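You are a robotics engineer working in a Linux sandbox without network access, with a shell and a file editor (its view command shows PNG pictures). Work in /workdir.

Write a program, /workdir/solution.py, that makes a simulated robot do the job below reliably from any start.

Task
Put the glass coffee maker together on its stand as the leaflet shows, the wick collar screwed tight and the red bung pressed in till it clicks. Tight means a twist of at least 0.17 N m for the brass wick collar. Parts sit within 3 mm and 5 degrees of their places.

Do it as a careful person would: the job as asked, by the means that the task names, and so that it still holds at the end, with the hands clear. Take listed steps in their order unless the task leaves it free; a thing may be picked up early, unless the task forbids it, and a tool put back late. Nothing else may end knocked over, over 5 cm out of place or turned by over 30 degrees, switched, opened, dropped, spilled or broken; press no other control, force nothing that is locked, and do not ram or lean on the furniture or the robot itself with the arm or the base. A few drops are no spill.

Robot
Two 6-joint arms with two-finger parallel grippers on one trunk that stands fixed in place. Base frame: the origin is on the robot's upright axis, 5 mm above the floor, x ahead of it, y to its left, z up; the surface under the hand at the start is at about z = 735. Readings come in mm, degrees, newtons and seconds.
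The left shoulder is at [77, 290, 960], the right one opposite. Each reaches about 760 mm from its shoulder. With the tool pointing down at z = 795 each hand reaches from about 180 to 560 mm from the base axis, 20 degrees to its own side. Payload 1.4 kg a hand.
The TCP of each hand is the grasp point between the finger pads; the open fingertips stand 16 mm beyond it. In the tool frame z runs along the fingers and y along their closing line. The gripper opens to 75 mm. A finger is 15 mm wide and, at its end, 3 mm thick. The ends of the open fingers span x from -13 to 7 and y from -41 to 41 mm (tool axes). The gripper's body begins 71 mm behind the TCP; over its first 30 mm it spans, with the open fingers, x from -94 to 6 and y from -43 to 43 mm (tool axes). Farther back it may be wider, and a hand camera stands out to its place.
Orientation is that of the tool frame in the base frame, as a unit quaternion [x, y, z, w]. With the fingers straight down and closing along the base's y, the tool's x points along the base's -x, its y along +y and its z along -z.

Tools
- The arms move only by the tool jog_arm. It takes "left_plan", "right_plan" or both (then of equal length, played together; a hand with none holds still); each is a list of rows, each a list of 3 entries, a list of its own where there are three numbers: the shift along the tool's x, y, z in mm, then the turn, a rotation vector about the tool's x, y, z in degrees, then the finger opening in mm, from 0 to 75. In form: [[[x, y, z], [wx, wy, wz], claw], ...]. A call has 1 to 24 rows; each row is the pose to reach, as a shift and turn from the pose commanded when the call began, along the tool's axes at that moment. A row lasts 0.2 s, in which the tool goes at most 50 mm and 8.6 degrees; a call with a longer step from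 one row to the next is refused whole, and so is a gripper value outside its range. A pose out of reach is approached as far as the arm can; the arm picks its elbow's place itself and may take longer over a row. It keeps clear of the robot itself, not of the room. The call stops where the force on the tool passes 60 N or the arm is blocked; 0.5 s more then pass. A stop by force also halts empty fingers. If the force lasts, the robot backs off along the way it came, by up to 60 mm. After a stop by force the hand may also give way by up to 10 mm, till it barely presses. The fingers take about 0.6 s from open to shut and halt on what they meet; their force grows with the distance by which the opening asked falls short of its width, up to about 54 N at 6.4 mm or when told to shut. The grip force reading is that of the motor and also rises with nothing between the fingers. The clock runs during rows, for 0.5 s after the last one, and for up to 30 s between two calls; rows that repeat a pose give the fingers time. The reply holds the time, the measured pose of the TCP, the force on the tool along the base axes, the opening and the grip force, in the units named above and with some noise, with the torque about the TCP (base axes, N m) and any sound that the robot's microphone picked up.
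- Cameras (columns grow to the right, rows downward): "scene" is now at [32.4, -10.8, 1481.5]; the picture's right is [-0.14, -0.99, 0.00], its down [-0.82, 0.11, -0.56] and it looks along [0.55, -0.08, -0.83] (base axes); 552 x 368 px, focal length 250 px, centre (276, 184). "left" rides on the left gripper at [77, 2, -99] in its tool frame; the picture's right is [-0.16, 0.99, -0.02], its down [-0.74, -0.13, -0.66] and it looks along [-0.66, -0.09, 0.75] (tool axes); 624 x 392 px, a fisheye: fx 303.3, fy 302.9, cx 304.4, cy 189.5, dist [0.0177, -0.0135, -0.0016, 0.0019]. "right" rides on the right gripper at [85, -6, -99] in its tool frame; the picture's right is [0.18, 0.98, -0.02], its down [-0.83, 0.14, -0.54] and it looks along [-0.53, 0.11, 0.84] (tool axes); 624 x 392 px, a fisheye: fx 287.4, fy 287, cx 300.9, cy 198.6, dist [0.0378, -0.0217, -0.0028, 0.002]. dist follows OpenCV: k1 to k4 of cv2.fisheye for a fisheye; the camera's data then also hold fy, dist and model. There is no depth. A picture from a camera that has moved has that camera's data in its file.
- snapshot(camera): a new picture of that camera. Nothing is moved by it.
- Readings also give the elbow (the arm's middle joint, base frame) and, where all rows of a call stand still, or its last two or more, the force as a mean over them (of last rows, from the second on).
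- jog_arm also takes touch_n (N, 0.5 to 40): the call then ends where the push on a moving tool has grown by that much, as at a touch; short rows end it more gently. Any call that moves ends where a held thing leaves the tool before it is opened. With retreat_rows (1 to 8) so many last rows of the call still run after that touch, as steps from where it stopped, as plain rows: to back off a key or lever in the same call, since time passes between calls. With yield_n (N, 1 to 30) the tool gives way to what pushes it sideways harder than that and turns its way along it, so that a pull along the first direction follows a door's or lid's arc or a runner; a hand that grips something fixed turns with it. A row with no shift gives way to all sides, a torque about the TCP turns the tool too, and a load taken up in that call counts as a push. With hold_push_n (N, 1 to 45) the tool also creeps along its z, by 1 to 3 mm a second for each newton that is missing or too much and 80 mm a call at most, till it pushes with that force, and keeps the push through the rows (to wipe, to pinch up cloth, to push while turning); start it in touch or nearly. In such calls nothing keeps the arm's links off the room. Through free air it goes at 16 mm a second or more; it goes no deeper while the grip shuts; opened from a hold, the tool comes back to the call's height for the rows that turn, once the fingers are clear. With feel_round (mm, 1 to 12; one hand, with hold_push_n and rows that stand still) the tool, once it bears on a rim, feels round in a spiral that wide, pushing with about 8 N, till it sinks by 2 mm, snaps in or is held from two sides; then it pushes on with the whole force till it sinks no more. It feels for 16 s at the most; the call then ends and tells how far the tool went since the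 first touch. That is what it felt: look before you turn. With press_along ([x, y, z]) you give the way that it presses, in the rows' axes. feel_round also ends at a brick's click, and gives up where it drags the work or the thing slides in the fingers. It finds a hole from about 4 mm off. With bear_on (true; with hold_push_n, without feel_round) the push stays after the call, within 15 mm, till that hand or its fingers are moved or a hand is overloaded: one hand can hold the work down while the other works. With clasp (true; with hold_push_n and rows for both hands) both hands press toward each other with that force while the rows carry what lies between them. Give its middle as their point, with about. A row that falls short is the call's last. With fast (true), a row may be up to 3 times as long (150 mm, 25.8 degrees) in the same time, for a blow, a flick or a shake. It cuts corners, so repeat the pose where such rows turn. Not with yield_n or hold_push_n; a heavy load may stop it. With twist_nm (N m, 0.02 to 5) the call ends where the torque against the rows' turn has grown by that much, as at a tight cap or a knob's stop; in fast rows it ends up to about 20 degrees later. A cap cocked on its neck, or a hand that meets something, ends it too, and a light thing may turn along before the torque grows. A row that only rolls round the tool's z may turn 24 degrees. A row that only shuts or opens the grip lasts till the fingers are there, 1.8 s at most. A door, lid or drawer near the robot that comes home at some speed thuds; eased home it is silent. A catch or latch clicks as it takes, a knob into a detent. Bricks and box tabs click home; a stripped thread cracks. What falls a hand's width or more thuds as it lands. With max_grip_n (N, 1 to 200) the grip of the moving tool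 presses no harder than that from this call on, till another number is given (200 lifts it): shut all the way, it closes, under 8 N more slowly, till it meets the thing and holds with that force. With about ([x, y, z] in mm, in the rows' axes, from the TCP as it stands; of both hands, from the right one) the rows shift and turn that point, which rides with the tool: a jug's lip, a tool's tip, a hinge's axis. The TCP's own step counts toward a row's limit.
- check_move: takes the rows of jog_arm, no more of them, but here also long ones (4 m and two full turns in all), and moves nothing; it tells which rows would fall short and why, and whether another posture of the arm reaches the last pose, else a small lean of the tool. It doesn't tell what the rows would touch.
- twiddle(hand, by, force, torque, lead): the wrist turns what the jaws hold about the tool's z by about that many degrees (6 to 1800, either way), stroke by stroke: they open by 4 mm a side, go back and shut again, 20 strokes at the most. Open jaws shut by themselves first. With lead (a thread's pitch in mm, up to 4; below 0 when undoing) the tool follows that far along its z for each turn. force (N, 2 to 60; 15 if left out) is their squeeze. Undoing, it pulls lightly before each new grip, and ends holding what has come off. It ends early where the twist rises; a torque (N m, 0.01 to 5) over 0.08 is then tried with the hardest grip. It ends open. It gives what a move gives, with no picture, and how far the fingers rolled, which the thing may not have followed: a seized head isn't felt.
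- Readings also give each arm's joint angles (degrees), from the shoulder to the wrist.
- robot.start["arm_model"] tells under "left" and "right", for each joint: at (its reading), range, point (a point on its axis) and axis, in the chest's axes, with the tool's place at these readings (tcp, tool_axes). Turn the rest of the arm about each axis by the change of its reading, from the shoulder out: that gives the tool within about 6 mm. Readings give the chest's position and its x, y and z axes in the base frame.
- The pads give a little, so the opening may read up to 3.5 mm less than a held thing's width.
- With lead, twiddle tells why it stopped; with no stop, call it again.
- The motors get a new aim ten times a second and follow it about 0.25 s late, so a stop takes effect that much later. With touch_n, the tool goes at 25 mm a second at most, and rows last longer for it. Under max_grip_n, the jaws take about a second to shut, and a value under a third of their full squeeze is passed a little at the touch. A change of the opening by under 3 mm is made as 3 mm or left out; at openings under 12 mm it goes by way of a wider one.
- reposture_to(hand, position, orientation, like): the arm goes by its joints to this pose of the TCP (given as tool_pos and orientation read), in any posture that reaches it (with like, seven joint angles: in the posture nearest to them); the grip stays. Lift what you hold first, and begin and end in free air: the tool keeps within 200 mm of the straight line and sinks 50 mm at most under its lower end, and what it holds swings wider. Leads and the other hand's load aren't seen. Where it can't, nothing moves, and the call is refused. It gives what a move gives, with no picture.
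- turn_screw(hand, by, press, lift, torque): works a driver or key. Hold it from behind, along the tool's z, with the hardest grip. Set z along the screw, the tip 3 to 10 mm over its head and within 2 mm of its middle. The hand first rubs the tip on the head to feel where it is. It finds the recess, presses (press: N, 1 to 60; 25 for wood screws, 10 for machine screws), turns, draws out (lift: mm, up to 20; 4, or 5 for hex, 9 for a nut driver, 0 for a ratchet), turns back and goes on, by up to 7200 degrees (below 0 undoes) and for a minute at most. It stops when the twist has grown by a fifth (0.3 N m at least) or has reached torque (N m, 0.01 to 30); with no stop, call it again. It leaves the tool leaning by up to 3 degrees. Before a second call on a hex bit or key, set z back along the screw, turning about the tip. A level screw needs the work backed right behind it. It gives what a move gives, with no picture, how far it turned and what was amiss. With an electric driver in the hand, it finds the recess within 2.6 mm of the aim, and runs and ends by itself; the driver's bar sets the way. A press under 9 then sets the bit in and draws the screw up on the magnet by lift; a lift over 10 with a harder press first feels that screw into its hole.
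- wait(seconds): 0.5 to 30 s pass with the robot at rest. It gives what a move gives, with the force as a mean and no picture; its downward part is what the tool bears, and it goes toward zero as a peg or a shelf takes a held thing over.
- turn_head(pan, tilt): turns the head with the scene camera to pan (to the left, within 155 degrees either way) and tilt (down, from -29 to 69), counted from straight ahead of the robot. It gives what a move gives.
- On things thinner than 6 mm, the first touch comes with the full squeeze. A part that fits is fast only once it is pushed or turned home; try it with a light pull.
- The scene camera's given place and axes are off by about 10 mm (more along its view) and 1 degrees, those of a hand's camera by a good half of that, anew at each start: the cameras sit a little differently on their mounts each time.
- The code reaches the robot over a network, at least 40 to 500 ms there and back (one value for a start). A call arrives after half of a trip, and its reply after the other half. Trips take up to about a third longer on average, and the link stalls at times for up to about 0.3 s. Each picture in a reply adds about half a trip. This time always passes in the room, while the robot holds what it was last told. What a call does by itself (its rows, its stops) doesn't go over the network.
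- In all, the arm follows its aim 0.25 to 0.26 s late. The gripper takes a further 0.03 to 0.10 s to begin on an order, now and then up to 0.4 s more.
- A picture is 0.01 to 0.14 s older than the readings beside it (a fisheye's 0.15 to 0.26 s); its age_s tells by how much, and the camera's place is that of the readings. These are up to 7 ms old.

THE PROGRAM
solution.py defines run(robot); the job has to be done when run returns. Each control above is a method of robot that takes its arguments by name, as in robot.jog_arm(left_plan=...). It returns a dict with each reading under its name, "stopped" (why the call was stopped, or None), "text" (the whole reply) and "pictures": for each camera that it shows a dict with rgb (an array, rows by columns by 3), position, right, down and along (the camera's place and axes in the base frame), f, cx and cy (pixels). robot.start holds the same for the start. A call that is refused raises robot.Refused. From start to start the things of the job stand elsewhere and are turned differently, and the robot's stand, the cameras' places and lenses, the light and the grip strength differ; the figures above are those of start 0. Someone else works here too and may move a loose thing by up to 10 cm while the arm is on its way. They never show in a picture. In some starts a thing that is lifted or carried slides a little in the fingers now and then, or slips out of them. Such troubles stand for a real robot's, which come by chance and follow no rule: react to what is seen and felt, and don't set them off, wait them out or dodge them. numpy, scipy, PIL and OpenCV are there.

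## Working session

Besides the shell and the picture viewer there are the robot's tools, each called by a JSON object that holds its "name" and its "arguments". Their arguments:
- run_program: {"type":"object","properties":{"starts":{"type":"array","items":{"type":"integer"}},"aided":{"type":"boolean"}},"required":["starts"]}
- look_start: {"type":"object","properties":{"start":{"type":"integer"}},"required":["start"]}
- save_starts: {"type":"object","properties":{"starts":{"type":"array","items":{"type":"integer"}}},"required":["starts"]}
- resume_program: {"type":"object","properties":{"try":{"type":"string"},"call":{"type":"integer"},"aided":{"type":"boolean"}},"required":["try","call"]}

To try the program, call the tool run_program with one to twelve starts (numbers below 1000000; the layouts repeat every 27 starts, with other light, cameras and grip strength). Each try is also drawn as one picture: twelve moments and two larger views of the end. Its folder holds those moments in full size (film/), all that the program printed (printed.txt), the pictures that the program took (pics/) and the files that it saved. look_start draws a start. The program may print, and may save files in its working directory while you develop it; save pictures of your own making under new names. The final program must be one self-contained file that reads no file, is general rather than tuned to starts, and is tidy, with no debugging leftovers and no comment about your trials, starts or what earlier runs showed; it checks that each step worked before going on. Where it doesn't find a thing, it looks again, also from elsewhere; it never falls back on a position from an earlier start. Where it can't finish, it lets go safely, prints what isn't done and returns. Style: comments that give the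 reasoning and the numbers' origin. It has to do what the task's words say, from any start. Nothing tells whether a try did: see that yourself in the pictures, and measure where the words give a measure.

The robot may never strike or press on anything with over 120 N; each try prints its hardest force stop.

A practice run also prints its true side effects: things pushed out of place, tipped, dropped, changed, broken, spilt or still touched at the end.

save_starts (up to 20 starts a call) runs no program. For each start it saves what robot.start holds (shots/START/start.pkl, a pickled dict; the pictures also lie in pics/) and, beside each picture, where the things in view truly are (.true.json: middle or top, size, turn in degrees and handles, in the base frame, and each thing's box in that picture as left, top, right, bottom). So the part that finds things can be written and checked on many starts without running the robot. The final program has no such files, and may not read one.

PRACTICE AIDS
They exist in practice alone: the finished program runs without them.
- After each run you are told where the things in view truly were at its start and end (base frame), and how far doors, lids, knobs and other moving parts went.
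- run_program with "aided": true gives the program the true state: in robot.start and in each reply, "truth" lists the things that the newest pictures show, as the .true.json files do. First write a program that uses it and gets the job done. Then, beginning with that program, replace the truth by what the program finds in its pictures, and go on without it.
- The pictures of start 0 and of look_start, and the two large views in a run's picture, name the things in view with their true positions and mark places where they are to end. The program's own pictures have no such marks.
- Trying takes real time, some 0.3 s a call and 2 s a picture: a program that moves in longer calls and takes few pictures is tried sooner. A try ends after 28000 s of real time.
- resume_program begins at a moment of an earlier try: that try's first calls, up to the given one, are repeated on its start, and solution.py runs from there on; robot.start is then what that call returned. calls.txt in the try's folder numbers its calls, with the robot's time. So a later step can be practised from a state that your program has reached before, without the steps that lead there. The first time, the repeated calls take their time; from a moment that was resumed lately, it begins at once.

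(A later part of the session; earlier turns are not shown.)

```bash
cd /workdir && cat src/85_handle.py
```

```text
# ----------------------------------------------------------------- handling

# How each part is held: the height above its foot and the depth along the tool's z at which the
# pads meet it, its width there, the opening for the approach, the squeeze (N; glass gets little),
# the lift that frees it, and the hand's pitches, best first. Steep hands don't reach high or far;
# flat ones, beyond 50 degrees, have their camera on the table when they take a low part.
Hold = namedtuple("Hold", "height depth width opening squeeze lift pitches")
HOLDS = {
    "collar": Hold(11.0, 8, 30.0, 52, 200, 35, (0, 15, 30, 42)),
    "burner": Hold(14.0, 8, 52.0, 75, 30, 35, (25, 12, 38, 0, 46)),
    "lamp": Hold(40.0, 8, 30.0, 46, 200, 35, (50, 56, 40, 25, 0)),
    "globe": Hold(107.0, 2, 42.4, 68, 30, 35, (50, 40, 58, 66, 74)),
    "bung": Hold(23.5, 8, 43.0, 66, 20, 35, (36, 44, 26, 50, 15)),
    "funnel": Hold(154.0, 2, 73.0, 75, 25, 118, (70, 62, 78, 86)),
    "rod": Hold(91.0, 8, 13.2, 30, 25, 48, (44, 50, 56, 62, 68)),
    "lid": Hold(27.0, 8, 22.0, 46, 25, 35, (44, 50, 36, 25)),
}
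# Where each part goes: onto which other, the height of its foot in that one's frame when home,
# how much higher it is when its tip is level with the mouth, and the height above which the other's
# edges belong to that mouth; all of these follow from the shapes. Then the push (N) that beds it
# down, and by how many degrees it leans on arrival, because a flatter hand reaches higher.
Seat = namedtuple("Seat", "host height entry mouth push lean")
SEATS = {
    "collar": Seat("burner", 35.0, 3.0, 20.0, 4, 0),
    "lamp": Seat("stand", Stand.PLATE_TOP, 0.0, 12.0, 0, 0),
    "globe": Seat("stand", 75.5, 8.5, 12.0, 2, 0),
    "bung": Seat("globe", 110.5, 14.5, 92.0, 12, 0),
    "funnel": Seat("bung", -73.3, 100.0, 14.0, 3, 0),
    "rod": Seat("funnel", 82.5, 109.5, 183.0, 0, 22),
    "lid": Seat("funnel", 185.4, 6.6, 183.0, 0, 8),
}
HOVER = 20.0    # how far above the mouth a part arrives
Plan = namedtuple("Plan", "score hand pitch")


def hosts(name):
    """The parts that bear this one when it is home, from the top down."""
    return (SEATS[name].host, *hosts(SEATS[name].host)) if name in SEATS else ()


def nominal_grip(name, pitch):
    """The part's pose in the tool frame when it is taken as intended."""
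    hold, R = HOLDS[name], hand_axes(0, pitch)
    return inverse(pose(hold.height * UP - hold.depth * R[:, 2], R))


def backed(T, distance):
    return shifted(T, -distance * T[:3, 2])


class Berth(namedtuple("Berth", "position rise lean touching hands pitches", defaults=(0, 0, (), HANDS, None))):
    """A place for a part's foot; how high above it the part must be able to come, and its lean there;
    the things that it and the fingers may come near; and the hands and pitches that will do."""

    def tool(self, grip, yaw, height=0.0):
        """The tool's pose, at that yaw, that has the held part so high above the place."""
        lean = self.lean * max(height, 0) / max(self.rise, 1)
        R = turn([0, 0, yaw]) @ turn([0, -lean, 0]) @ turn([0, 0, -hand_yaw(inverse(grip))])
        return pose(self.position + height * UP, R) @ inverse(grip)


def flat_berth(position, **options):
    """For standing a part on something flat: it comes in along the fingers, to just above it."""
    return Berth(position + 6 * UP, **options)


class Handler:
    """Taking parts, putting them down and fitting them together."""

    def __init__(self, rig, sight):
        self.rig, self.sight, self.world = rig, sight, rig.world

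    # ---- planning

    def stance(self, hand, name, grip, berth):
        """Score and yaw of the best heading for a hand to have a part at a berth, or (-inf, None)."""
        rig, best = self.rig, (-np.inf, None)
        radial = bearing(berth.position - rig.models[hand].base)
        for offset in (0, 15, -15, 30, -30, 45, -45, 60, -60):
            T = berth.tool(grip, radial + offset)
            postures = [rig.solve(hand, T)]
            for other in (berth.tool(grip, radial + offset, berth.rise), backed(T, 60)):
                postures.append(None if postures[-1] is None else rig.solve(hand, other, postures[0]))
            if postures[-1] is None:
                continue
            room = min(rig.clearance(hand, joints, HOLDS[name].opening, ("table", name, *berth.touching)) for joints in postures)
            score = min(room, 20) + min(*map(rig.models[hand].slack, postures), 14) - abs(offset) / 15
            if room > 3 and score > best[0]:
                best = (score, radial + offset)
            if best[0] > 33 - abs(offset) / 15:
                break
        return best

    def source(self, name, T=None):
        """The berth from which a part is taken. If it leans, the spot where the pads meet it counts."""
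        T, hold = self.world.places[name] if T is None else T, HOLDS[name]
        on_host = name in SEATS and name != "lamp" and SEATS[name].host in self.world.places and np.linalg.norm(T[:3, 3] - self.home(name)) < 30
        return Berth(apply(T, hold.height * UP) - hold.height * UP, hold.lift, touching=hosts(name) if on_host else ())

    def plan(self, name, source, goal):
        """The best hand and pitch with which to carry a part from one berth to another, or None."""
        plans = []
        for hand, (rank, pitch) in product(goal.hands, enumerate(goal.pitches or HOLDS[name].pitches)):
            if all(plan.score < 34 - 1.5 * rank for plan in plans):
                grip = nominal_grip(name, pitch)
                score = self.stance(hand, name, grip, source)[0]
                score = min(score, self.stance(hand, name, grip, goal)[0]) if score > -np.inf else score
                plans.append(Plan(score - 1.5 * rank, hand, pitch))
        return max(plans) if max(plans).score > -np.inf else None

    def free_spots(self, name, around):
        """Places on the table with room for a part, the nearest to a point first. They lie among
        the places where parts are found, so that there is surely table under them."""
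        spots = np.array([(x, y, self.world.table) for x in range(330, 511, 20) for y in range(-340, 341, 20)])
        room = np.array([self.world.clearance(spot[None] + 10 * UP, ignore=("table", name)) for spot in spots]) - SHAPES[name].radius
        cost = np.linalg.norm((spots - around)[:, :2], axis=1) - 3 * np.minimum(room, 55)
        return [spots[n] for n in np.argsort(cost) if room[n] > 22]

    def stopover(self, name, goal, reaches):
        """A free place that passes a test and from which some hand can take the part on to the goal."""
        for spot in self.free_spots(name, goal.position * [0.85, 0.7, 1])[::3] if name not in RACK_FOOT else ():
            if reaches(flat_berth(spot)) and self.plan(name, self.source(name, pose(spot)), goal):
                return spot
        raise Trouble(f"no hand can bring the {name} to its place")

    # ---- taking and leaving

    def holder(self, name):
        return next((hand for hand, load in self.rig.loads.items() if load[0] == name), None)

    def close_on(self, hand, name, grip, yaw, backs=(25, 0)):
        """Bring the open fingers round a part and shut them. False if it is not there."""
        rig, hold = self.rig, HOLDS[name]
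        # Each look is from nearer and leaves less way to go by dead reckoning.
        for back in backs:
            if not self.sight.confirm(name, [rig.look(hand)]):
                return False
            rig.settle(hand, backed(self.source(name).tool(grip, yaw), back), min(1.2 + back / 10, (hold.opening - hold.width) / 2.5))
        rig.span[hand] = rig.grip(hand, 0, max_grip_n=hold.squeeze)
        if not -4.5 < rig.span[hand] - hold.width < 2:    # the pads give by up to 3.5 mm
            return False
        grip = inverse(rig.tool(hand)) @ self.world.places.pop(name)
        grip = spun(grip, hand_yaw(inverse(grip)))               # its y along the closing line
        grip[1, 3] -= apply(grip, hold.height * UP)[1]           # the pads have centred it
        rig.loads[hand] = name, grip
        self.world.loose.discard(name)
        return True

    def pick(self, name, plan):
        """Take a part and lift it, unless it or a neighbour turns out to be elsewhere."""
        rig, hold, hand = self.rig, HOLDS[name], plan.hand
        self.sight.rest(OTHER[hand])
        grip, source = nominal_grip(name, plan.pitch), self.source(name)
        yaw = self.stance(hand, name, grip, source)[1]
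        if yaw is None:
            return
        rig.travel(hand, rig.solve(hand, backed(source.tool(grip, yaw), 60)))
        rig.grip(hand, hold.opening)
        if not self.sight.review(hand, source.position + hold.height * UP, but=name):
            return
        if not self.close_on(hand, name, grip, yaw):
            rig.grip(hand, hold.opening)
            rig.move(hand, backed(source.tool(grip, yaw), 60), pace=8)
            self.sight.check(name, hand)
            return
        start = rig.tool(hand)
        rig.move(hand, shifted(start, 6 * UP), pace=3)
        rig.move(hand, shifted(start, hold.lift * UP), pace=6)
        self.sight.measure_grip(hand)

    def release(self, hand, opening=None):
        """Let go and back out along the fingers."""
        rig, name = self.rig, self.rig.loads[hand][0]
        rig.relax(hand)
        self.world.places[name] = rig.held(hand)
        del rig.loads[hand]
        rig.grip(hand, opening or HOLDS[name].opening)
        rig.move(hand, backed(rig.tool(hand), 60), pace=8)

    def bring(self, hand, berth):
        """Carry the held part to where it comes in to a berth; returns the hand's yaw there."""
        rig, (name, grip) = self.rig, self.rig.loads[hand]
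        self.sight.rest(OTHER[hand])
        yaw = self.stance(hand, name, grip, berth)[1]
        if yaw is None:
            raise Trouble(f"no room to put the {name} down")
        rig.travel(hand, rig.solve(hand, berth.tool(grip, yaw, berth.rise) if berth.rise else backed(berth.tool(grip, yaw), 55)))
        self.sight.measure_grip(hand)
        return yaw

    def set_down(self, hand, berth, yaw):
        rig, (name, grip) = self.rig, self.rig.loads[hand]
        rig.settle(hand, berth.tool(grip, yaw))
        # The arm is soft: an aim 2.5 mm too low presses with less than a newton.
        rig.move(hand, berth.tool(grip, yaw, -8.5), pace=2.5, free=False)
        self.release(hand)
        self.world.places[name] = pose(np.r_[self.world.places[name][:2, 3], berth.position[2] - 6])

    def put(self, hand, spot):
        """Stand the held part on the table, unless something has been moved near the spot."""
        name = self.rig.loads[hand][0]
        yaw = self.bring(hand, flat_berth(spot))
        if self.sight.review(hand, spot):
            self.set_down(hand, flat_berth(spot), yaw)
            self.world.loose.add(name)
            if not self.sight.confirm(name, [self.rig.look(hand)]):
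                self.sight.check(name, hand)

    def fetch(self, name, goal):
        """Get a part into a hand that can take it to the goal, by way of a stopover if none can at once."""
        for _ in range(10):
            hand = self.holder(name)
            if hand:
                self.sight.rest(OTHER[hand])
                grip = self.rig.loads[hand][1]
                pitch = 180 - lean(grip)
                suits = hand in goal.hands and min(abs(pitch - wanted) for wanted in goal.pitches or [pitch]) < 7
                if suits and self.stance(hand, name, grip, goal)[1] is not None:
                    return hand
                self.put(hand, self.stopover(name, goal, lambda berth: self.stance(hand, name, grip, berth)[1] is not None))
            else:
                self.sight.step_back()
                source = self.source(name)
                plan = self.plan(name, source, goal)
                self.pick(name, plan or self.plan(name, source, flat_berth(self.stopover(name, goal, lambda berth: self.plan(name, source, berth)))))
        raise Trouble(f"cannot get hold of the {name}")

    # ---- fitting

    def home(self, name):
        seat = SEATS[name]
        return apply(self.world.places[seat.host], seat.mouth * UP) + (seat.height - seat.mouth) * UP

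    def seat_berth(self, name, **options):
        seat = SEATS[name]
        return Berth(self.home(name), seat.entry + HOVER, seat.lean, hosts(name), **options)

    def line_up(self, hand, yaw, views, spread):
        """Hold the part just over the mouth, measured against it with the other hand's camera and its own."""
        rig, name = self.rig, self.rig.loads[hand][0]
        seat, berth = SEATS[name], self.seat_berth(name)
        sway = 1.0 if SHAPES[name].height > 50 else 0.5
        for attempt in range(4):
            fit = self.sight.relate(name, rig.held(hand), [spread, spread, spread / 2, sway, sway, 0], seat.host, seat.mouth,
                                    views + [rig.look(hand)], HOLDS[name].height / 2 * UP)
            if not is_good(fit):
                raise Trouble(f"cannot see the {name} over the {seat.host}")
            grip = inverse(rig.tool(hand)) @ fit.T
            rig.loads[hand] = name, grip
            if attempt and np.linalg.norm((fit.T[:3, 3] - berth.position)[:2]) < 1.3:
                return
            rig.settle(hand, berth.tool(grip, yaw, seat.entry + 5), 0.8, grip[:3, 3])
            views, spread = [rig.look(OTHER[hand])], 1.0

    def enter(self, hand, yaw):
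        """Get the held part's tip into the mouth. What lands on the rim instead holds the soft arm up."""
        rig, name = self.rig, self.rig.loads[hand][0]
        seat, berth = SEATS[name], self.seat_berth(name)
        mouth = berth.position + seat.entry * UP
        rig.settle(hand, berth.tool(rig.loads[hand][1], yaw, seat.entry + 10), 2.5)
        views = self.sight.watch(OTHER[hand], [mouth, mouth + 25 * UP], through=hosts(name))
        for _ in range(4):
            self.line_up(hand, yaw, views, 3.0)
            inside = max(seat.entry - 7, -1)
            rig.ease(hand, berth.tool(rig.loads[hand][1], yaw, inside), rows=10)
            if (rig.held(hand)[:3, 3] - berth.position)[2] < inside + 4:
                return
            rig.move(hand, shifted(rig.tool(hand), 8 * UP), pace=3)
            views = [rig.look(OTHER[hand])]
        raise Trouble(f"the {name} does not find the way into the {seat.host}")

    def insert(self, hand):
        """Bring the held part to its seat and lower it in."""
        rig, berth = self.rig, self.seat_berth(self.rig.loads[hand][0])
        yaw = self.bring(hand, berth)
        if not self.sight.review(hand, berth.position):
            raise Trouble("something was moved")
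        load = rig.loads[hand]
        try:
            self.enter(hand, yaw)
            self.sight.rest(OTHER[hand])
            self.lower(hand, yaw)
        except Trouble:
            # Lining up books the arm's own error at this posture to the grip, where it must not stay.
            if hand in rig.loads:
                rig.loads[hand] = load
            raise

    def lower(self, hand, yaw):
        """Let the part that has entered its seat down all the way."""
        rig, (name, grip) = self.rig, self.rig.loads[hand]
        seat, berth = SEATS[name], self.seat_berth(name)
        # The fingers that hold the rod come down on the funnel's rim before the rod is quite home.
        fingers = gripper_points(round(HOLDS[name].opening))
        lowest = next((height for height in range(0, 30) if name != "rod" or
                       self.world.clearance(apply(berth.tool(grip, yaw, height), fingers)) > 2.5), 30)
        for height in sorted({max(seat.entry - depth, lowest) for depth in (20, 55, 110)}, reverse=True):
            rig.move(hand, berth.tool(grip, yaw, height), pace=3.5, free=False)
            if height == 0 and seat.push:
                self.bear(hand, berth.tool(grip, yaw), seat.push, apply(grip, HOLDS[name].height * UP))
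            if (rig.held(hand)[:3, 3] - berth.position)[2] > height + 6:
                rig.move(hand, berth.tool(grip, yaw, berth.rise), pace=4)
                raise Trouble(f"the {name} sticks in the {seat.host}")

    def bear(self, hand, T, push, point):
        """Push down for a moment."""
        for force in (*np.linspace(0, push, int(push / 4) + 2)[1:], 0):
            self.rig.follow(hand, [T], 8, -force * UP, point)

    def is_home(self, name, hand):
        """Whether a part that has been let go sits well within the 3 mm and 5 degrees that are allowed."""
        seat, shape, home = SEATS[name], SHAPES[name], pose(self.home(name))
        mouth, pivot = home[:3, 3] + max(seat.entry, 10) * UP, max(seat.entry, 10) * UP
        self.world.places[name], views = home, [self.rig.look(hand)]
        for watcher in (OTHER[hand], hand, None):
            fit = self.sight.relate(name, home, [2, 2, 2.5, 2, 2, 0], seat.host, seat.mouth, views, pivot)
            if is_good(fit) and np.linalg.norm(middle(name, fit.T) - middle(name, home)) < 2.6 and lean(fit.T) < 4:
                return True
            if watcher:
                views += self.sight.watch(watcher, [mouth], through=(name, *hosts(name)))
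        self.world.places[name] = fit.T
        return False
```

```bash
cd /workdir && cat src/80_sight.py
```

```text
# ------------------------------------------------------------------ looking

# The left hand's poses (x, y, z, yaw, pitch; mirrored for the right) from which the table is first
# seen. They stay above everything, and vary every joint so that its offset shows.
SURVEY = [(300, 470, 1030, -35, 20), (250, 330, 1030, -5, 5), (400, 380, 1030, -35, 20), (380, 300, 1090, -30, 60),
          (330, 230, 1120, -10, 30), (500, 200, 1040, -25, 35), (520, 50, 1070, 10, 55), (400, 100, 1030, 15, 20),
          (330, 0, 1040, -65, 20), (270, 130, 1030, -20, 10), (260, 220, 1030, 25, 12)]
REST = (250, 450, 1020, -10, 25)                 # out of the other arm's way, off the table
LOADED_REST = (400, 400, 1040, 0)                # the same for a hand whose pitch is set by its load
TABLE_AREA = ((220, -560), (720, 520))           # all of the table that the hands reach
TABLE_HEIGHTS = np.arange(708, 765, 3)           # 735, give or take the robot's stand and the calibration
# The rack, measured from pictures: the height of each part's foot in it, its posts' radius and
# height, and their distance.
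RACK_FOOT = {"funnel": 15.0, "rod": 17.0}
RACK_POSTS = {"funnel": cylinder(15, 114), "rod": cylinder(12, 45)}
RACK_BOARD, RACK_SPAN = cylinder(40, 17), 90.0
CLEAR_SIGHT = unit([-0.33, 0.0, 0.94])    # the middle of what a hand's camera sees past its fingertips (tool axes)
HAND_ROOM = 110.0                         # the gripper's body and its camera reach this far from the fingertips
GOOD_SHARE, ENOUGH_EDGES = 0.33, 25       # a part in place shows half of its edges or more, a bare table a tenth


def is_good(fit):
    return fit.share >= GOOD_SHARE and fit.count >= ENOUGH_EDGES


def hand_pose(hand, x, y, z, yaw, pitch):
    return pose([x, y * SIDE[hand], z], hand_axes(yaw * SIDE[hand], pitch))


def middle(name, T):
    return apply(T, [0, 0, SHAPES[name].height / 2])


def nearest_views(views, point, count):
    seeing = [view for view in views if view.sees(point[None])[0]]
    return sorted(seeing, key=lambda view: np.linalg.norm(view.T[:3, 3] - point))[:count]


class Sight:
    """Finding the parts, and measuring them with the hands' cameras."""

    def __init__(self, rig):
        self.rig, self.world = rig, rig.world
        self.tours = 0

    def sighting(self, view, name, frame=BASE):
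        held = [(SHAPES[part], view.hands[hand] @ grip) for hand, (part, grip) in view.loads.items() if part != name]
        through = ["funnel"] if name == "rod" else []    # the rod shows well through the glass
        return view, frame, self.world.obstacles([name] + through) + held

    def fit(self, name, start, spread, views):
        return fit_shape(SHAPES[name], start, spread, [self.sighting(view, name) for view in views])

    def rest(self, hand):
        """Bring a hand out of the way; what it holds stays upright."""
        rig = self.rig
        target = hand_pose(hand, *REST) if hand not in rig.loads else hand_pose(hand, *LOADED_REST, 180 - lean(rig.loads[hand][1]))
        if apart(rig.tool(hand), target)[0] > 30:
            rig.travel(hand, rig.solve(hand, target))

    def step_back(self):
        for hand in HANDS:
            self.rest(hand)

    def visit(self, hand, joints):
        """The view from a posture, in a list that is empty if the arm cannot get there."""
        if joints is None or self.rig.clearance(hand, joints) < 10:
            return []
        try:
            self.rig.travel(hand, joints)
        except Dropped:
            raise
        except Trouble:
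            return []
        return [self.rig.look(hand)]

    # ---- the first look

    def tour(self):
        """Views from all the survey's poses, one arm after the other; each new tour varies them a little."""
        views = []
        places = SURVEY + min(self.tours, 1) * np.random.default_rng(self.tours).normal(size=np.shape(SURVEY)) * [15, 15, 4, 6, 5]
        self.tours += 1
        self.step_back()
        for hand in (hand for hand in HANDS if hand not in self.rig.loads):
            for place in places:
                views += self.visit(hand, self.rig.solve(hand, hand_pose(hand, *place), slack=0))
            self.rest(hand)
        return views

    def survey(self):
        rig = self.rig
        for hand in HANDS:
            start = rig.tool(hand)[:3, 3]
            rig.move(hand, pose([*start[:2], max(start[2], 1020)], hand_axes(0, 20)), pace=25)
        views = self.tour()
        self.find_parts(views, self.calibrate(views))

    def calibrate(self, views):
        """Returns the points of the room that were seen."""
        models = self.rig.models
        mounts = {hand: fit_mount(models[hand], [view for view in views if view.name == hand]) for hand in HANDS}
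        for hand in HANDS:
            models[hand].error[CAMERA] = mounts[hand][0]
        for view in views:
            view.place()
            view.mask_gripper()
        points, sightings = adjust_bundle(models, views, mounts)
        if min(sightings.values()) < 150 or min(mount[2] for mount in mounts.values()) < 0.6:
            raise Trouble("the cameras could not be calibrated")
        return points

    def find_parts(self, views, points):
        world, maps = self.world, EdgeMaps(views, *TABLE_AREA)
        # A part also answers to another's circles, but less well than that one does itself.
        found, names = {}, [name for name in MARKS if name != "lamp"]
        peaks = [(*peak, name) for name in names for peak in maps.peaks(name, TABLE_HEIGHTS, 4)]
        for score, place, name in sorted(peaks, key=lambda peak: -peak[0]):
            if score > 0.25 and name not in found and all(np.linalg.norm(place - other) > 40 for other in found.values()):
                found[name] = place
        if len(found) < len(names):
            raise Trouble("cannot find the " + " and the ".join(set(names) - set(found)))
        found["funnel"][2] += RACK_FOOT["funnel"]
        world.places = {name: pose(place) for name, place in found.items()}

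        def best_of(name, starts, spread):
            fits = [self.fit(name, T, spread, nearest_views(views, middle(name, T), 5)) for T in starts]
            world.places[name] = max(fits, key=lambda fit: fit.share * min(fit.count, 100)).T

        def refine(rise):
            for name, T in world.places.items():
                spread = [2, 2, rise, 0, 0, 2 * (name == "stand")]
                world.places[name] = self.fit(name, T, spread, nearest_views(views, middle(name, T), 10)).T

        best_of("stand", [spun(world.places["stand"], yaw) for yaw in range(0, 360, 15)], [1, 1, 1.5, 0, 0, 6])
        best_of("rod", [pose(found["funnel"] + RACK_SPAN * heading(yaw)) for yaw in range(0, 360, 10)], [6, 6, 2, 0, 0, 0])
        refine(3)
        points = apply(self.level(), points)
        for view in views:
            view.place()
        refine(0.3)
        world.loose = set(world.places) - set(RACK_POSTS)
        world.slots = {name: world.places[name] for name in RACK_POSTS}
        feet = {name: np.r_[world.places[name][:2, 3], world.table] for name in RACK_POSTS}
        world.fixtures = [(RACK_POSTS[name], pose(foot)) for name, foot in feet.items()]
        world.fixtures += [(RACK_BOARD, pose(foot)) for foot in np.linspace(*feet.values(), 3)]
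        # What else stands on the table shows as features in company; a lone one is a false match.
        points = points[(points[:, 2] > world.table + 60) & (np.abs(points[:, :2]).max(1) < 950)]
        points = points[[min(world.clearance(point[None]), *(self.rig.arm_gap(hand, point[None], 40) for hand in HANDS)) > 25
                         for point in points]]
        points = points[cKDTree(points).query(points, 4)[0][:, 3] < 50]
        world.clutter = cKDTree(points) if len(points) else None

    def level(self):
        """The features leave a common tilt of both arms open; the parts' feet, on a level table, settle it."""
        world = self.world
        feet = np.array([T[:3, 3] - RACK_FOOT.get(name, 0) * UP for name, T in world.places.items()])
        centre = feet.mean(0)
        slope = np.linalg.lstsq(feet[:, :2] - centre[:2], feet[:, 2] - centre[2], rcond=None)[0]
        R = turn(np.degrees([-slope[1], slope[0], 0]))
        change = pose(centre - R @ centre, R)
        for model in self.rig.models.values():
            footing = change @ model.footing()
            model.error[FOOTING] = np.r_[apply(footing, model.points[0]) - model.points[0], turn_of(footing[:3, :3])[:2]]
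        world.table = centre[2]
        for name, T in world.places.items():
            world.places[name] = pose([*T[:2, 3], world.table + RACK_FOOT.get(name, 0)], T[:3, :3])
        return change

    # ---- keeping track

    def viewpoints(self, hand, points, count, pitches, distances, through):
        """Postures in which the hand's camera sees the points, and from sides that together tell their depth."""
        rig, model, centre = self.rig, self.rig.models[hand], points[0]
        other, radial, found = OTHER[hand], bearing(centre - model.base), []
        for yaw, pitch in product(range(-75, 76, 15), pitches):
            R = hand_axes(radial + yaw, pitch)
            for distance in distances:
                eye = centre - distance * R @ CLEAR_SIGHT
                joints = rig.solve(hand, pose(eye - R @ model.camera()[:3, 3], R), slack=5)
                if joints is None or rig.clearance(hand, joints, OPEN, wary=True) < MARGIN + 8:
                    continue
                lines = np.linspace(points, np.broadcast_to(eye, np.shape(points)), 30)[3:].reshape(-1, 3)
                if (rig.arm_gap(other, lines[len(lines) // 4:], 0.0) > 8
                        and self.world.clearance(lines, 0.0, ("table", *through)) > 8):
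                    across = np.eye(3) - np.outer(R @ CLEAR_SIGHT, R @ CLEAR_SIGHT)
                    found.append((joints, (across + 0.02 * np.eye(3)) / distance ** 2))
                    break

        def blur(chosen):
            return np.trace(np.linalg.inv(sum(found[n][1] for n in chosen)))

        chosen = list(min(combinations(range(len(found)), min(count, len(found), 2)), key=blur)) if found else []
        while len(chosen) < min(count, len(found)):
            chosen.append(min(set(range(len(found))) - set(chosen), key=lambda n: blur(chosen + [n])))
        return [found[n][0] for n in chosen]

    def watch(self, hand, points, count=2, pitches=(25, 40, 55, 68), distances=(190, 225, 265, 320), through=()):
        """Views of some points by a hand, aimed at the first of them if the hand is empty."""
        if hand in self.rig.loads:
            return [self.rig.look(hand)]
        if self.rig.opening[hand] != OPEN:
            self.rig.grip(hand, OPEN)
        views = []
        for _ in range(2):    # a posture that the robot refuses is not chosen again
            postures = self.viewpoints(hand, points, count, pitches, distances, through)
            postures.sort(key=lambda joints: np.abs(joints - self.rig.motors[hand])[:3].sum())
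            views += [view for joints in postures for view in self.visit(hand, joints)]
            if len(views) >= len(postures):
                break
        return views

    def refit(self, name, views):
        """Fit a part near where it is believed to be."""
        tilt = 0 if name in self.world.loose or name == "stand" else 1.0
        return self.fit(name, self.world.places[name], [2.5, 2.5, 1.5, tilt, tilt, 1.0 * (name == "stand")], views)

    def confirm(self, name, views):
        """Whether the views show the part about where it is believed to be; if so its place is refined."""
        fit = self.refit(name, views)
        if is_good(fit):
            self.world.places[name] = fit.T
        return is_good(fit)

    def watcher(self, point):
        """The empty hand that is nearest to a point."""
        return min(HANDS, key=lambda hand: (hand in self.rig.loads, np.linalg.norm(point - self.rig.models[hand].base)))

    def check(self, name, hand=None):
        """Make sure of a part's place in new views. False if it had moved."""
        was = self.world.places[name]
        if not self.confirm(name, self.watch(hand or self.watcher(was[:3, 3]), [middle(name, was)], through=(name,))):
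            self.search(name)
        return apart(was, self.world.places[name])[0] < 10

    def review(self, hand, point, but=None):
        """Before a hand goes down to a point: check the things that may have been moved into its way. False if one had."""
        rig, world, posture = self.rig, self.world, self.rig.motors[hand]
        near = [name for name in sorted(world.loose - {but}) if point[2] - 60 < world.table + SHAPES[name].height
                and np.linalg.norm((world.places[name][:3, 3] - point)[:2]) < STRAY + SHAPES[name].radius + HAND_ROOM]
        views = [rig.look(hand), rig.look(OTHER[hand])] if near else []
        for name in near:
            # What is out of both cameras' sight is worth a look of its own only if it is tall enough to be upset.
            fit = self.refit(name, views)
            if not is_good(fit) and (fit.count >= ENOUGH_EDGES or SHAPES[name].height > 60) and not self.check(name, OTHER[hand]):
                return False
        self.rest(OTHER[hand])
        if np.abs(rig.motors[hand] - posture).max() > 2:
            rig.travel(hand, posture)
        return True

    def refresh(self):
        """Step back and check everything that someone may have moved."""
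        self.step_back()
        views = [self.rig.look(hand) for hand in HANDS]
        for name in sorted(self.world.loose | {"stand"} & set(self.world.places)):
            if not is_good(self.refit(name, views)):
                self.check(name)
                self.step_back()

    def search(self, name):
        """Look for a part that is no longer where it was: round that place first, then everywhere."""
        world, shape, was = self.world, SHAPES[name], self.world.places[name]
        last = np.r_[was[:2, 3], world.table]
        # Until it is found, all the room where it may be is kept clear of.
        world.fixtures.append((cylinder(STRAY + shape.radius, shape.height), pose(last)))
        try:
            for hand in HANDS:
                self.rise(hand, world.table + shape.height + 60)
            self.rest(OTHER[self.watcher(last)])
            views = self.watch(self.watcher(last), [last + 140 * UP], 4, (5, 15, 25), (200, 260), tuple(world.places))
        finally:
            world.fixtures.pop()
        fit = self.pick_out(name, views, (last[:2] - 170, last[:2] + 170))
        if not is_good(fit):
            fit = self.pick_out(name, views + self.tour(), TABLE_AREA)
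        if not is_good(fit):
            raise Trouble(f"cannot find the {name} again")
        carried = set(world.places) - world.loose - {part for part in world.slots if world.in_rack(part)} if name == "stand" else set()
        for part in carried | {name}:
            world.places[part] = fit.T @ inverse(was) @ world.places[part]
        if name != "stand":
            world.loose.add(name)

    def pick_out(self, name, views, area):
        """The best fit of a part that stands somewhere in an area of the table."""
        world, fits = self.world, [Fit(BASE, 0.0, 0)]
        yaws = bearing(world.places[name][:3, 0]) + (np.arange(-45, 46, 15) if name == "stand" else np.zeros(1))
        for score, place in EdgeMaps(views, *area).peaks(name, [world.table], 5) if views and name in MARKS else ():
            others = [other for other in world.loose - {name} if apart(world.places[other], pose(place))[0] < 25]
            if score > 0.2 and not others:
                near = nearest_views(views, middle(name, pose(place)), 6)
                fits += [self.fit(name, spun(pose(place), yaw), [2, 2, 1.5, 0, 0, 6 * (name == "stand")], near) for yaw in yaws]
        return max(fits, key=lambda fit: fit.share * min(fit.count, 100))

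    def rise(self, hand, height):
        """Lift a hand that is lower than this, drawing it in as far as its reach asks."""
        rig, T = self.rig, self.rig.tool(hand)
        back = unit((rig.models[hand].base - T[:3, 3]) * [1, 1, 0])
        targets = [shifted(T, (height - T[2, 3]) * UP + behind * back) for behind in (0, 30, 60, 100)]
        target = next((target for target in targets if rig.solve(hand, target, rig.motors[hand]) is not None), None)
        if T[2, 3] < height and target is not None:
            rig.move(hand, target, pace=15)

    def measure_grip(self, hand):
        """Measure the held part in the hand's own picture: it can slide along the pads and swivel between them."""
        name, grip = self.rig.loads[hand]
        view, pivot = self.rig.look(hand), apply(inverse(grip), [0, 0, 5])
        fits = [fit_shape(SHAPES[name], grip, spread, [self.sighting(view, name, view.hands[hand])], pivot)
                for spread in ([1, 0.4, 1, 0.4, 1, 0], [4, 0.4, 4, 0.5, 7, 0])]
        fit = fits[1] if fits[1].share > fits[0].share + 0.05 else fits[0]
        if is_good(fit):
            self.rig.loads[hand] = name, fit.T
        return is_good(fit)

    def relate(self, name, start, spread, host, level, views, pivot=(0, 0, 0)):
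        """Fit a part in views that also show the top of another, which they are first lined up on.

        What is wrong with a camera's pose moves both parts alike in its picture, and drops out.
        """
        sightings, place = [], self.world.places[host]
        for view in views:
            _, _, others = self.sighting(view, host)
            anchor = fit_shape(Upper(SHAPES[host], level), place, [3, 3, 3, 0, 0, 0], [(view, BASE, others)])
            if is_good(anchor):
                sightings.append(self.sighting(view, name, anchor.T @ inverse(place)))
        return fit_shape(SHAPES[name], start, spread, sightings, pivot) if sightings else Fit(start, 0.0, 0)
```

```bash
cd /workdir && cat src/70_rig.py
```

```text
# ------------------------------------------------------------------- moving

OPEN = 75.0
ROWS = 24       # the most that a call takes
MARGIN = 22.0   # kept from things on the way: fast moves trail and cut corners by up to 15 mm
GUARD = 18.0    # the robot stops an arm about this far short of the other
# From how the joints trail their aims, in free air and when bearing on the table: the springs
# (80 and 10 N m a radian, here per degree) and the degrees that friction holds each joint back.
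STIFFNESS = np.radians([80, 80, 80, 10, 10, 10])
FRICTION = np.array([0.11, 0.2, 0.13, 0.19, 0.16, 0.14])
# A fading tremor of the aims leaves each joint where it would be without friction. With these
# signs the joints' swings all but cancel at the tool.
TREMOR = FRICTION * [1, 1, -1, 1, 1, -1]


class Dropped(Trouble):
    def __init__(self, name, hand):
        super().__init__(f"the {name} slipped out of the {hand} hand")
        self.name, self.hand = name, hand


class Rig:
    """The robot as calibrated: where its hands truly are, and how to bring them somewhere."""

    def __init__(self, robot, world):
        self.robot, self.world, self.reply = robot, world, robot.start
        self.models = {hand: ArmModel(robot.start, hand) for hand in HANDS}
        self.motors = {hand: self.models[hand].read_joints(robot.start) for hand in HANDS}
        self.aim = dict(self.motors)
        self.aim_unsure = dict.fromkeys(HANDS, False)
        # Per joint: the backlash taken up, and what the aim is ahead for friction and for the load.
        self.play, self.drag, self.bias = ({hand: np.zeros(6) for hand in HANDS} for _ in range(3))
        self.opening = dict.fromkeys(HANDS, OPEN)    # as last ordered
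        self.loads = {}                              # per hand, the held part's name and pose in the tool frame
        self.span = {}                               # per hand, the opening that was read on that part
        self.barred = {hand: [] for hand in HANDS}   # postures in which the robot would not go on
        self.heard = ""

    def call(self, name, **arguments):
        self.reply = getattr(self.robot, name)(**arguments)
        for hand in HANDS:
            motors = self.models[hand].read_joints(self.reply)
            self.play[hand] = np.clip(self.play[hand] + motors - self.motors[hand], -BACKLASH, BACKLASH)
            self.motors[hand] = motors
        self.heard += f" {self.reply.get('heard') or ''}"
        return self.reply

    def joints(self, hand):
        return self.motors[hand] - self.play[hand]

    def tool(self, hand):
        return self.models[hand].true_chain(self.joints(hand))[0]

    def held(self, hand):
        """Pose of the part in the hand."""
        return self.tool(hand) @ self.loads[hand][1]

    def width(self, hand):
        return self.reply[hand + "_width"]

    def look(self, hand):
        self.call("wait", seconds=0.5)    # a picture is up to 0.26 s old, so the arm must have been still
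        picture, model = self.robot.snapshot(camera=hand)["pictures"][hand], self.models[hand]
        # The camera's place is given more finely than the joints' angles.
        self.motors[hand] = model.invert(camera_pose(picture) @ inverse(model.mount), self.motors[hand])
        return View(hand, picture, self.models, {h: self.joints(h) for h in HANDS}, {h: self.width(h) for h in HANDS}, self.loads)

    # ---- what is free

    def solve(self, hand, T, guess=None, slack=3.0):
        """Motor angles for a true pose that keep off the joints' limits, or None."""
        model = self.models[hand]
        if guess is None:
            # Elbow up, arm turned toward the target, wrist rolled to the hand's heading.
            azimuth = bearing(T[:3, 3] - model.base)
            guess = [azimuth * model.axes[0][2], 35, 95, 0, 90, np.clip(wrap(hand_yaw(T) - azimuth), -100, 100)]
        joints = model.solve(T, guess)
        return joints if joints is not None and model.slack(joints) >= slack else None

    def clearance(self, hand, joints, width=None, touching=(), wary=False):
        """Least distance of the arm and its load from the room and the other arm.

        The fingers and the load may come as near as they like to the things named in touching.
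        """
        T, pivots, _ = self.models[hand].true_chain(joints)
        points = gripper_points(round(self.width(hand) if width is None else width))
        fingers, body = points[points[:, 2] > -70], points[points[:, 2] <= -70]
        if hand in self.loads:
            name, grip = self.loads[hand]
            fingers = np.vstack([fingers, apply(grip, SHAPES[name].surface)])
        centres, radii = arm_balls(self.models[hand], T, pivots)
        groups = ((apply(T, fingers), 0.0, touching), (np.vstack([centres, apply(T, body)]), np.r_[radii, np.zeros(len(body))], ()))
        gaps = [self.arm_gap(OTHER[hand], points, radii) - GUARD for points, radii, _ in groups if OTHER[hand] not in touching]
        gaps += [4 * np.abs(joints - barred).max() - 10 for barred in self.barred[hand]]    # free again from 8 degrees off
        return min(gaps + [self.world.clearance(*group, wary) for group in groups])

    def arm_gap(self, hand, points, radii):
        """Least distance from some balls to an arm and to what it holds."""
        T, pivots, _ = self.models[hand].true_chain(self.motors[hand])
        centres, sizes = arm_balls(self.models[hand], T, pivots)
        gaps = (np.linalg.norm(points[:, None] - centres, axis=-1) - sizes).min(1)
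        gaps = np.minimum(gaps, gripper_tree(round(self.width(hand))).query(apply(inverse(T), points), distance_upper_bound=200)[0] - 3)
        if hand in self.loads:
            name, grip = self.loads[hand]
            gaps = np.minimum(gaps, SHAPES[name].distance(apply(inverse(T @ grip), points)))
        return float((gaps - radii).min())

    def route(self, hand, goal):
        """Postures that lead to the goal: straight if that is free, else over and behind things."""
        start, model = self.motors[hand], self.models[hand]
        ends = np.array([model.true_chain(joints)[0][:3, 3] for joints in (start, goal)])
        tight = np.array([self.clearance(hand, joints) for joints in (start, goal)])
        tight = tight - 0.3 * np.abs(tight) - 1

        def is_free(first, last, wary=False):
            # The margin asked for grows with the distance from the ends, where it may be tight.
            sweep = np.abs(np.radians(last - first)) @ [700, 700, 500, 300, 220, 130]    # mm that any point moves at most
            share = 0.0
            while share < 1:
                joints = first + share * (last - first)
                room = self.clearance(hand, joints, wary=wary)
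                if room < min(MARGIN, *(tight + 0.15 * np.linalg.norm(ends - model.true_chain(joints)[0][:3, 3], axis=1))):
                    return False
                share += np.clip(room - MARGIN / 2, 8.0, 80.0) / max(sweep, 1e-6)
            return True

        def detours(joints):
            T = model.true_chain(joints)[0]
            back = unit((model.base - T[:3, 3]) * [1, 1, 0])
            for up, behind in ((50, 0), (0, 60), (70, 60), (130, 20), (0, 150), (130, 110), (220, 40), (220, 140), (320, 80), (320, 200)):
                via = self.solve(hand, shifted(T, up * UP + behind * back), joints)
                if via is not None and is_free(joints, via):
                    yield via

        if is_free(start, goal, wary=np.linalg.norm(ends[1] - ends[0]) > 40):
            return [goal]
        ways = [[a, b, goal] for a, b in product([start, *detours(start)], [goal, *detours(goal)])]
        ways.sort(key=lambda way: np.abs(np.diff([start] + way, axis=0))[:, :4].sum())
        way = next((way for wary in (True, False) for way in ways if is_free(way[0], way[1], wary)), None)
        return way or self.explore(model, start, goal, is_free)

    @staticmethod
    def explore(model, start, goal, is_free):
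        """A way out of a tight corner: trees of random free steps grow from both ends till they see each other."""
        random, trees = np.random.default_rng(0), ([[start]], [[goal]])
        for n in range(600):
            tree, other = trees[n % 2], trees[1 - n % 2]
            target = tree[0][0] + random.normal(size=6) * [30, 25, 30, 30, 30, 20]
            branch = min(tree, key=lambda branch: np.linalg.norm(branch[-1] - target))
            joints = branch[-1] + 25 * unit(target - branch[-1])
            if model.slack(joints) > 3 and is_free(joints, branch[-1]):
                tree.append(branch + [joints])
                partner = min(other, key=lambda branch: np.linalg.norm(branch[-1] - joints))
                if is_free(joints, partner[-1]):
                    return (tree[-1] + partner[::-1])[::(-1) ** n][1:]
        return None

    # ---- moves

    def jog(self, hand, aims, **options):
        """Send postures as rows; False if the robot stopped. Rows count from the last aim, so that is kept track of."""
        model = self.models[hand]
        for first in range(0, len(aims), ROWS):
            origin, batch = inverse(model.chain(self.aim[hand])[0]), aims[first:first + ROWS]
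            steps = [origin @ model.chain(aim)[0] for aim in batch]
            rows = [[T[:3, 3].tolist(), turn_of(T[:3, :3]).tolist(), self.opening[hand]] for T in steps]
            reply = self.call("jog_arm", **{hand + "_plan": rows}, **options)
            stopped = reply["stopped"] or any("out of reach" in key for key in reply)
            # After a stop the robot has put its aim about where the arm is.
            self.aim[hand] = self.motors[hand] if stopped else batch[-1]
            self.aim_unsure[hand] |= bool(stopped)
            self.feel_loads()
            if stopped:
                return False
        return True

    def feel_loads(self):
        for hand in list(self.loads):
            if self.width(hand) < self.span[hand] - 5:
                name, grip = self.loads.pop(hand)
                self.world.places[name], self.bias[hand] = self.tool(hand) @ grip, np.zeros(6)
                raise Dropped(name, hand)

    def sweep(self, hand, aims, pace):
        """Rows through these aims at so many mm each (a fifth as many degrees), easing in and out if fast."""
        marks = np.vstack([aims[:1]] + [np.linspace(a, b, int(np.abs(b - a).max() / 3) + 2)[1:] for a, b in zip(aims[:-1], aims[1:])])
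        poses = [self.models[hand].chain(mark)[0] for mark in marks]
        length = np.cumsum([0] + [max(distance, 5 * angle, 1e-6) for distance, angle in map(apart, poses[:-1], poses[1:])])
        weights = np.ones(int(length[-1] / pace) + 1)
        if pace > 12 and length[-1] > 12:
            weights = np.r_[0.4, weights, 0.4]
        along = np.cumsum(weights) / weights.sum() * length[-1]
        return list(np.stack([np.interp(along, length, angles) for angles in marks.T], 1))

    def lead(self, hand, postures):
        """Aims that bring the motors to these postures: each joint's is ahead by what its friction takes."""
        aims, last = [], self.motors[hand]
        for posture in postures:
            self.drag[hand] = np.where(np.abs(posture - last) > 0.05, FRICTION * np.sign(posture - last), self.drag[hand])
            aims.append(posture + self.bias[hand] + self.drag[hand])
            last = posture
        return aims

    def adapt(self, hand):
        """In free air, what the arm is still off its aim comes from its load: allow for it from now on."""
        if self.aim_unsure[hand]:
            self.aim[hand], self.aim_unsure[hand] = self.motors[hand] + self.bias[hand] + self.drag[hand], False
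        model = self.models[hand]
        lag = model.chain(self.motors[hand])[0][:3, 3] - model.chain(self.aim[hand] - self.drag[hand])[0][:3, 3]
        if lag[2] > 9 or np.hypot(*lag[:2]) > 14:    # no part's weight does that
            self.relax(hand)
            raise Trouble(f"the {hand} hand has met something")
        # Every move ends some 0.15 degrees off by chance, so a small surprise counts for little.
        surprise = self.aim[hand] - self.motors[hand] - self.drag[hand] - self.bias[hand]
        self.bias[hand] = self.bias[hand] + np.clip(np.abs(surprise).max(), 0.35, 0.9) * surprise

    def relax(self, hand):
        """Put the aim where the arm is: a load then rests on its support, and the hand stays put when it lets go."""
        self.bias[hand], self.drag[hand] = np.zeros(6), np.zeros(6)
        self.jog(hand, self.sweep(hand, np.array([self.aim[hand], self.motors[hand]]), 6))

    def travel(self, hand, goal):
        """Bring the arm to a posture by a free way."""
        way = None if goal is None else self.route(hand, goal)
        if way is None:
            raise Trouble(f"no free way for the {hand} arm")
        aims, pace = [self.aim[hand]] + self.lead(hand, way), 24 if hand in self.loads else 38
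        rows = [row for leg in zip(aims[:-1], aims[1:]) for row in self.sweep(hand, np.array(leg), pace)]
        if not self.jog(hand, rows) or np.abs(self.motors[hand] - goal).max() > 6:
            self.barred[hand].append(self.motors[hand])
            raise Trouble(f"the {hand} arm did not get through")
        self.adapt(hand)

    def follow(self, hand, poses, pace, force=(0, 0, 0), point=(0, 0, 0), **options):
        """Go through true poses while bearing with a force at a point of the tool frame.

        The joints are springs of very unlike stiffness, so an aim straight beyond the point would
        push askew. Each joint's aim is instead ahead by just the torque that the force asks of it.
        """
        postures, torques = [self.motors[hand]], []
        for target in poses:
            joints = self.solve(hand, target, postures[-1], slack=-3)
            if joints is None:
                raise Trouble(f"out of the {hand} arm's reach")
            T, pivots, axes = self.models[hand].true_chain(joints)
            postures.append(joints + self.play[hand])
            torques.append(np.cross(axes, apply(T, point) - pivots) @ force / 1000)
        aims = np.array(self.lead(hand, postures[1:])) + np.array(torques) / STIFFNESS
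        return self.jog(hand, self.sweep(hand, np.vstack([self.aim[hand], aims]), pace), **options)

    def move(self, hand, target, pace=10.0, free=True):
        """Go straight to a true pose; free says that nothing is touched there."""
        start = self.tool(hand)
        distance, angle = apart(start, target)
        count = int(max(distance / 10, angle / 5)) + 1
        if not self.follow(hand, [between(start, target, (n + 1) / count) for n in range(count)], pace):
            raise Trouble(f"the {hand} hand was stopped")
        if free:
            self.adapt(hand)

    def ease(self, hand, target, rows=2):
        """A move of some millimetres, spread over so many rows, and freed of friction by the tremor."""
        joints = self.solve(hand, target, self.motors[hand], slack=-3)
        if joints is None:
            raise Trouble(f"out of the {hand} arm's reach")
        row = np.arange(1, rows + 6)[:, None]
        share, swing = np.minimum(row / rows, 1), (-1) ** row * np.interp(row, [1, rows + 4, rows + 5], [2.2, 0.8, 0])
        self.jog(hand, list((1 - share) * self.aim[hand] + share * (joints + self.bias[hand]) + swing * TREMOR))
        self.drag[hand], self.play[hand] = np.zeros(6), np.zeros(6)

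    def settle(self, hand, target, tolerance=1.2, point=(0, 0, 0)):
        """Bring a point of the tool frame to its place in free air; each try lands within about a millimetre."""
        for attempt in range(6):
            miss = np.linalg.norm((apply(self.tool(hand), point) - apply(target, point)) * [1, 1, 0.6])
            if miss < tolerance * (1 + 0.15 * attempt):
                return
            if miss > 8:
                self.move(hand, target, pace=6)
            else:
                self.ease(hand, target)
                self.adapt(hand)

    def back_off(self, hand):
        """Get clear of things: a load straight up, an empty hand back along its fingers."""
        for _ in range(7 if hand in self.loads else 3):
            T = self.tool(hand)
            T = shifted(T, 20 * (UP if hand in self.loads else -T[:3, 2]))
            if self.clearance(hand, self.motors[hand], touching=HANDS) > 15 or self.solve(hand, T, self.motors[hand]) is None:
                return
            self.move(hand, T, pace=5, free=False)

    def grip(self, hand, opening, **options):
        """Order an opening, wait for the fingers and return the width that they reach."""
        self.opening[hand] = float(opening)
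        self.jog(hand, [self.aim[hand]] * 4, **options)
        return self.width(hand)
```

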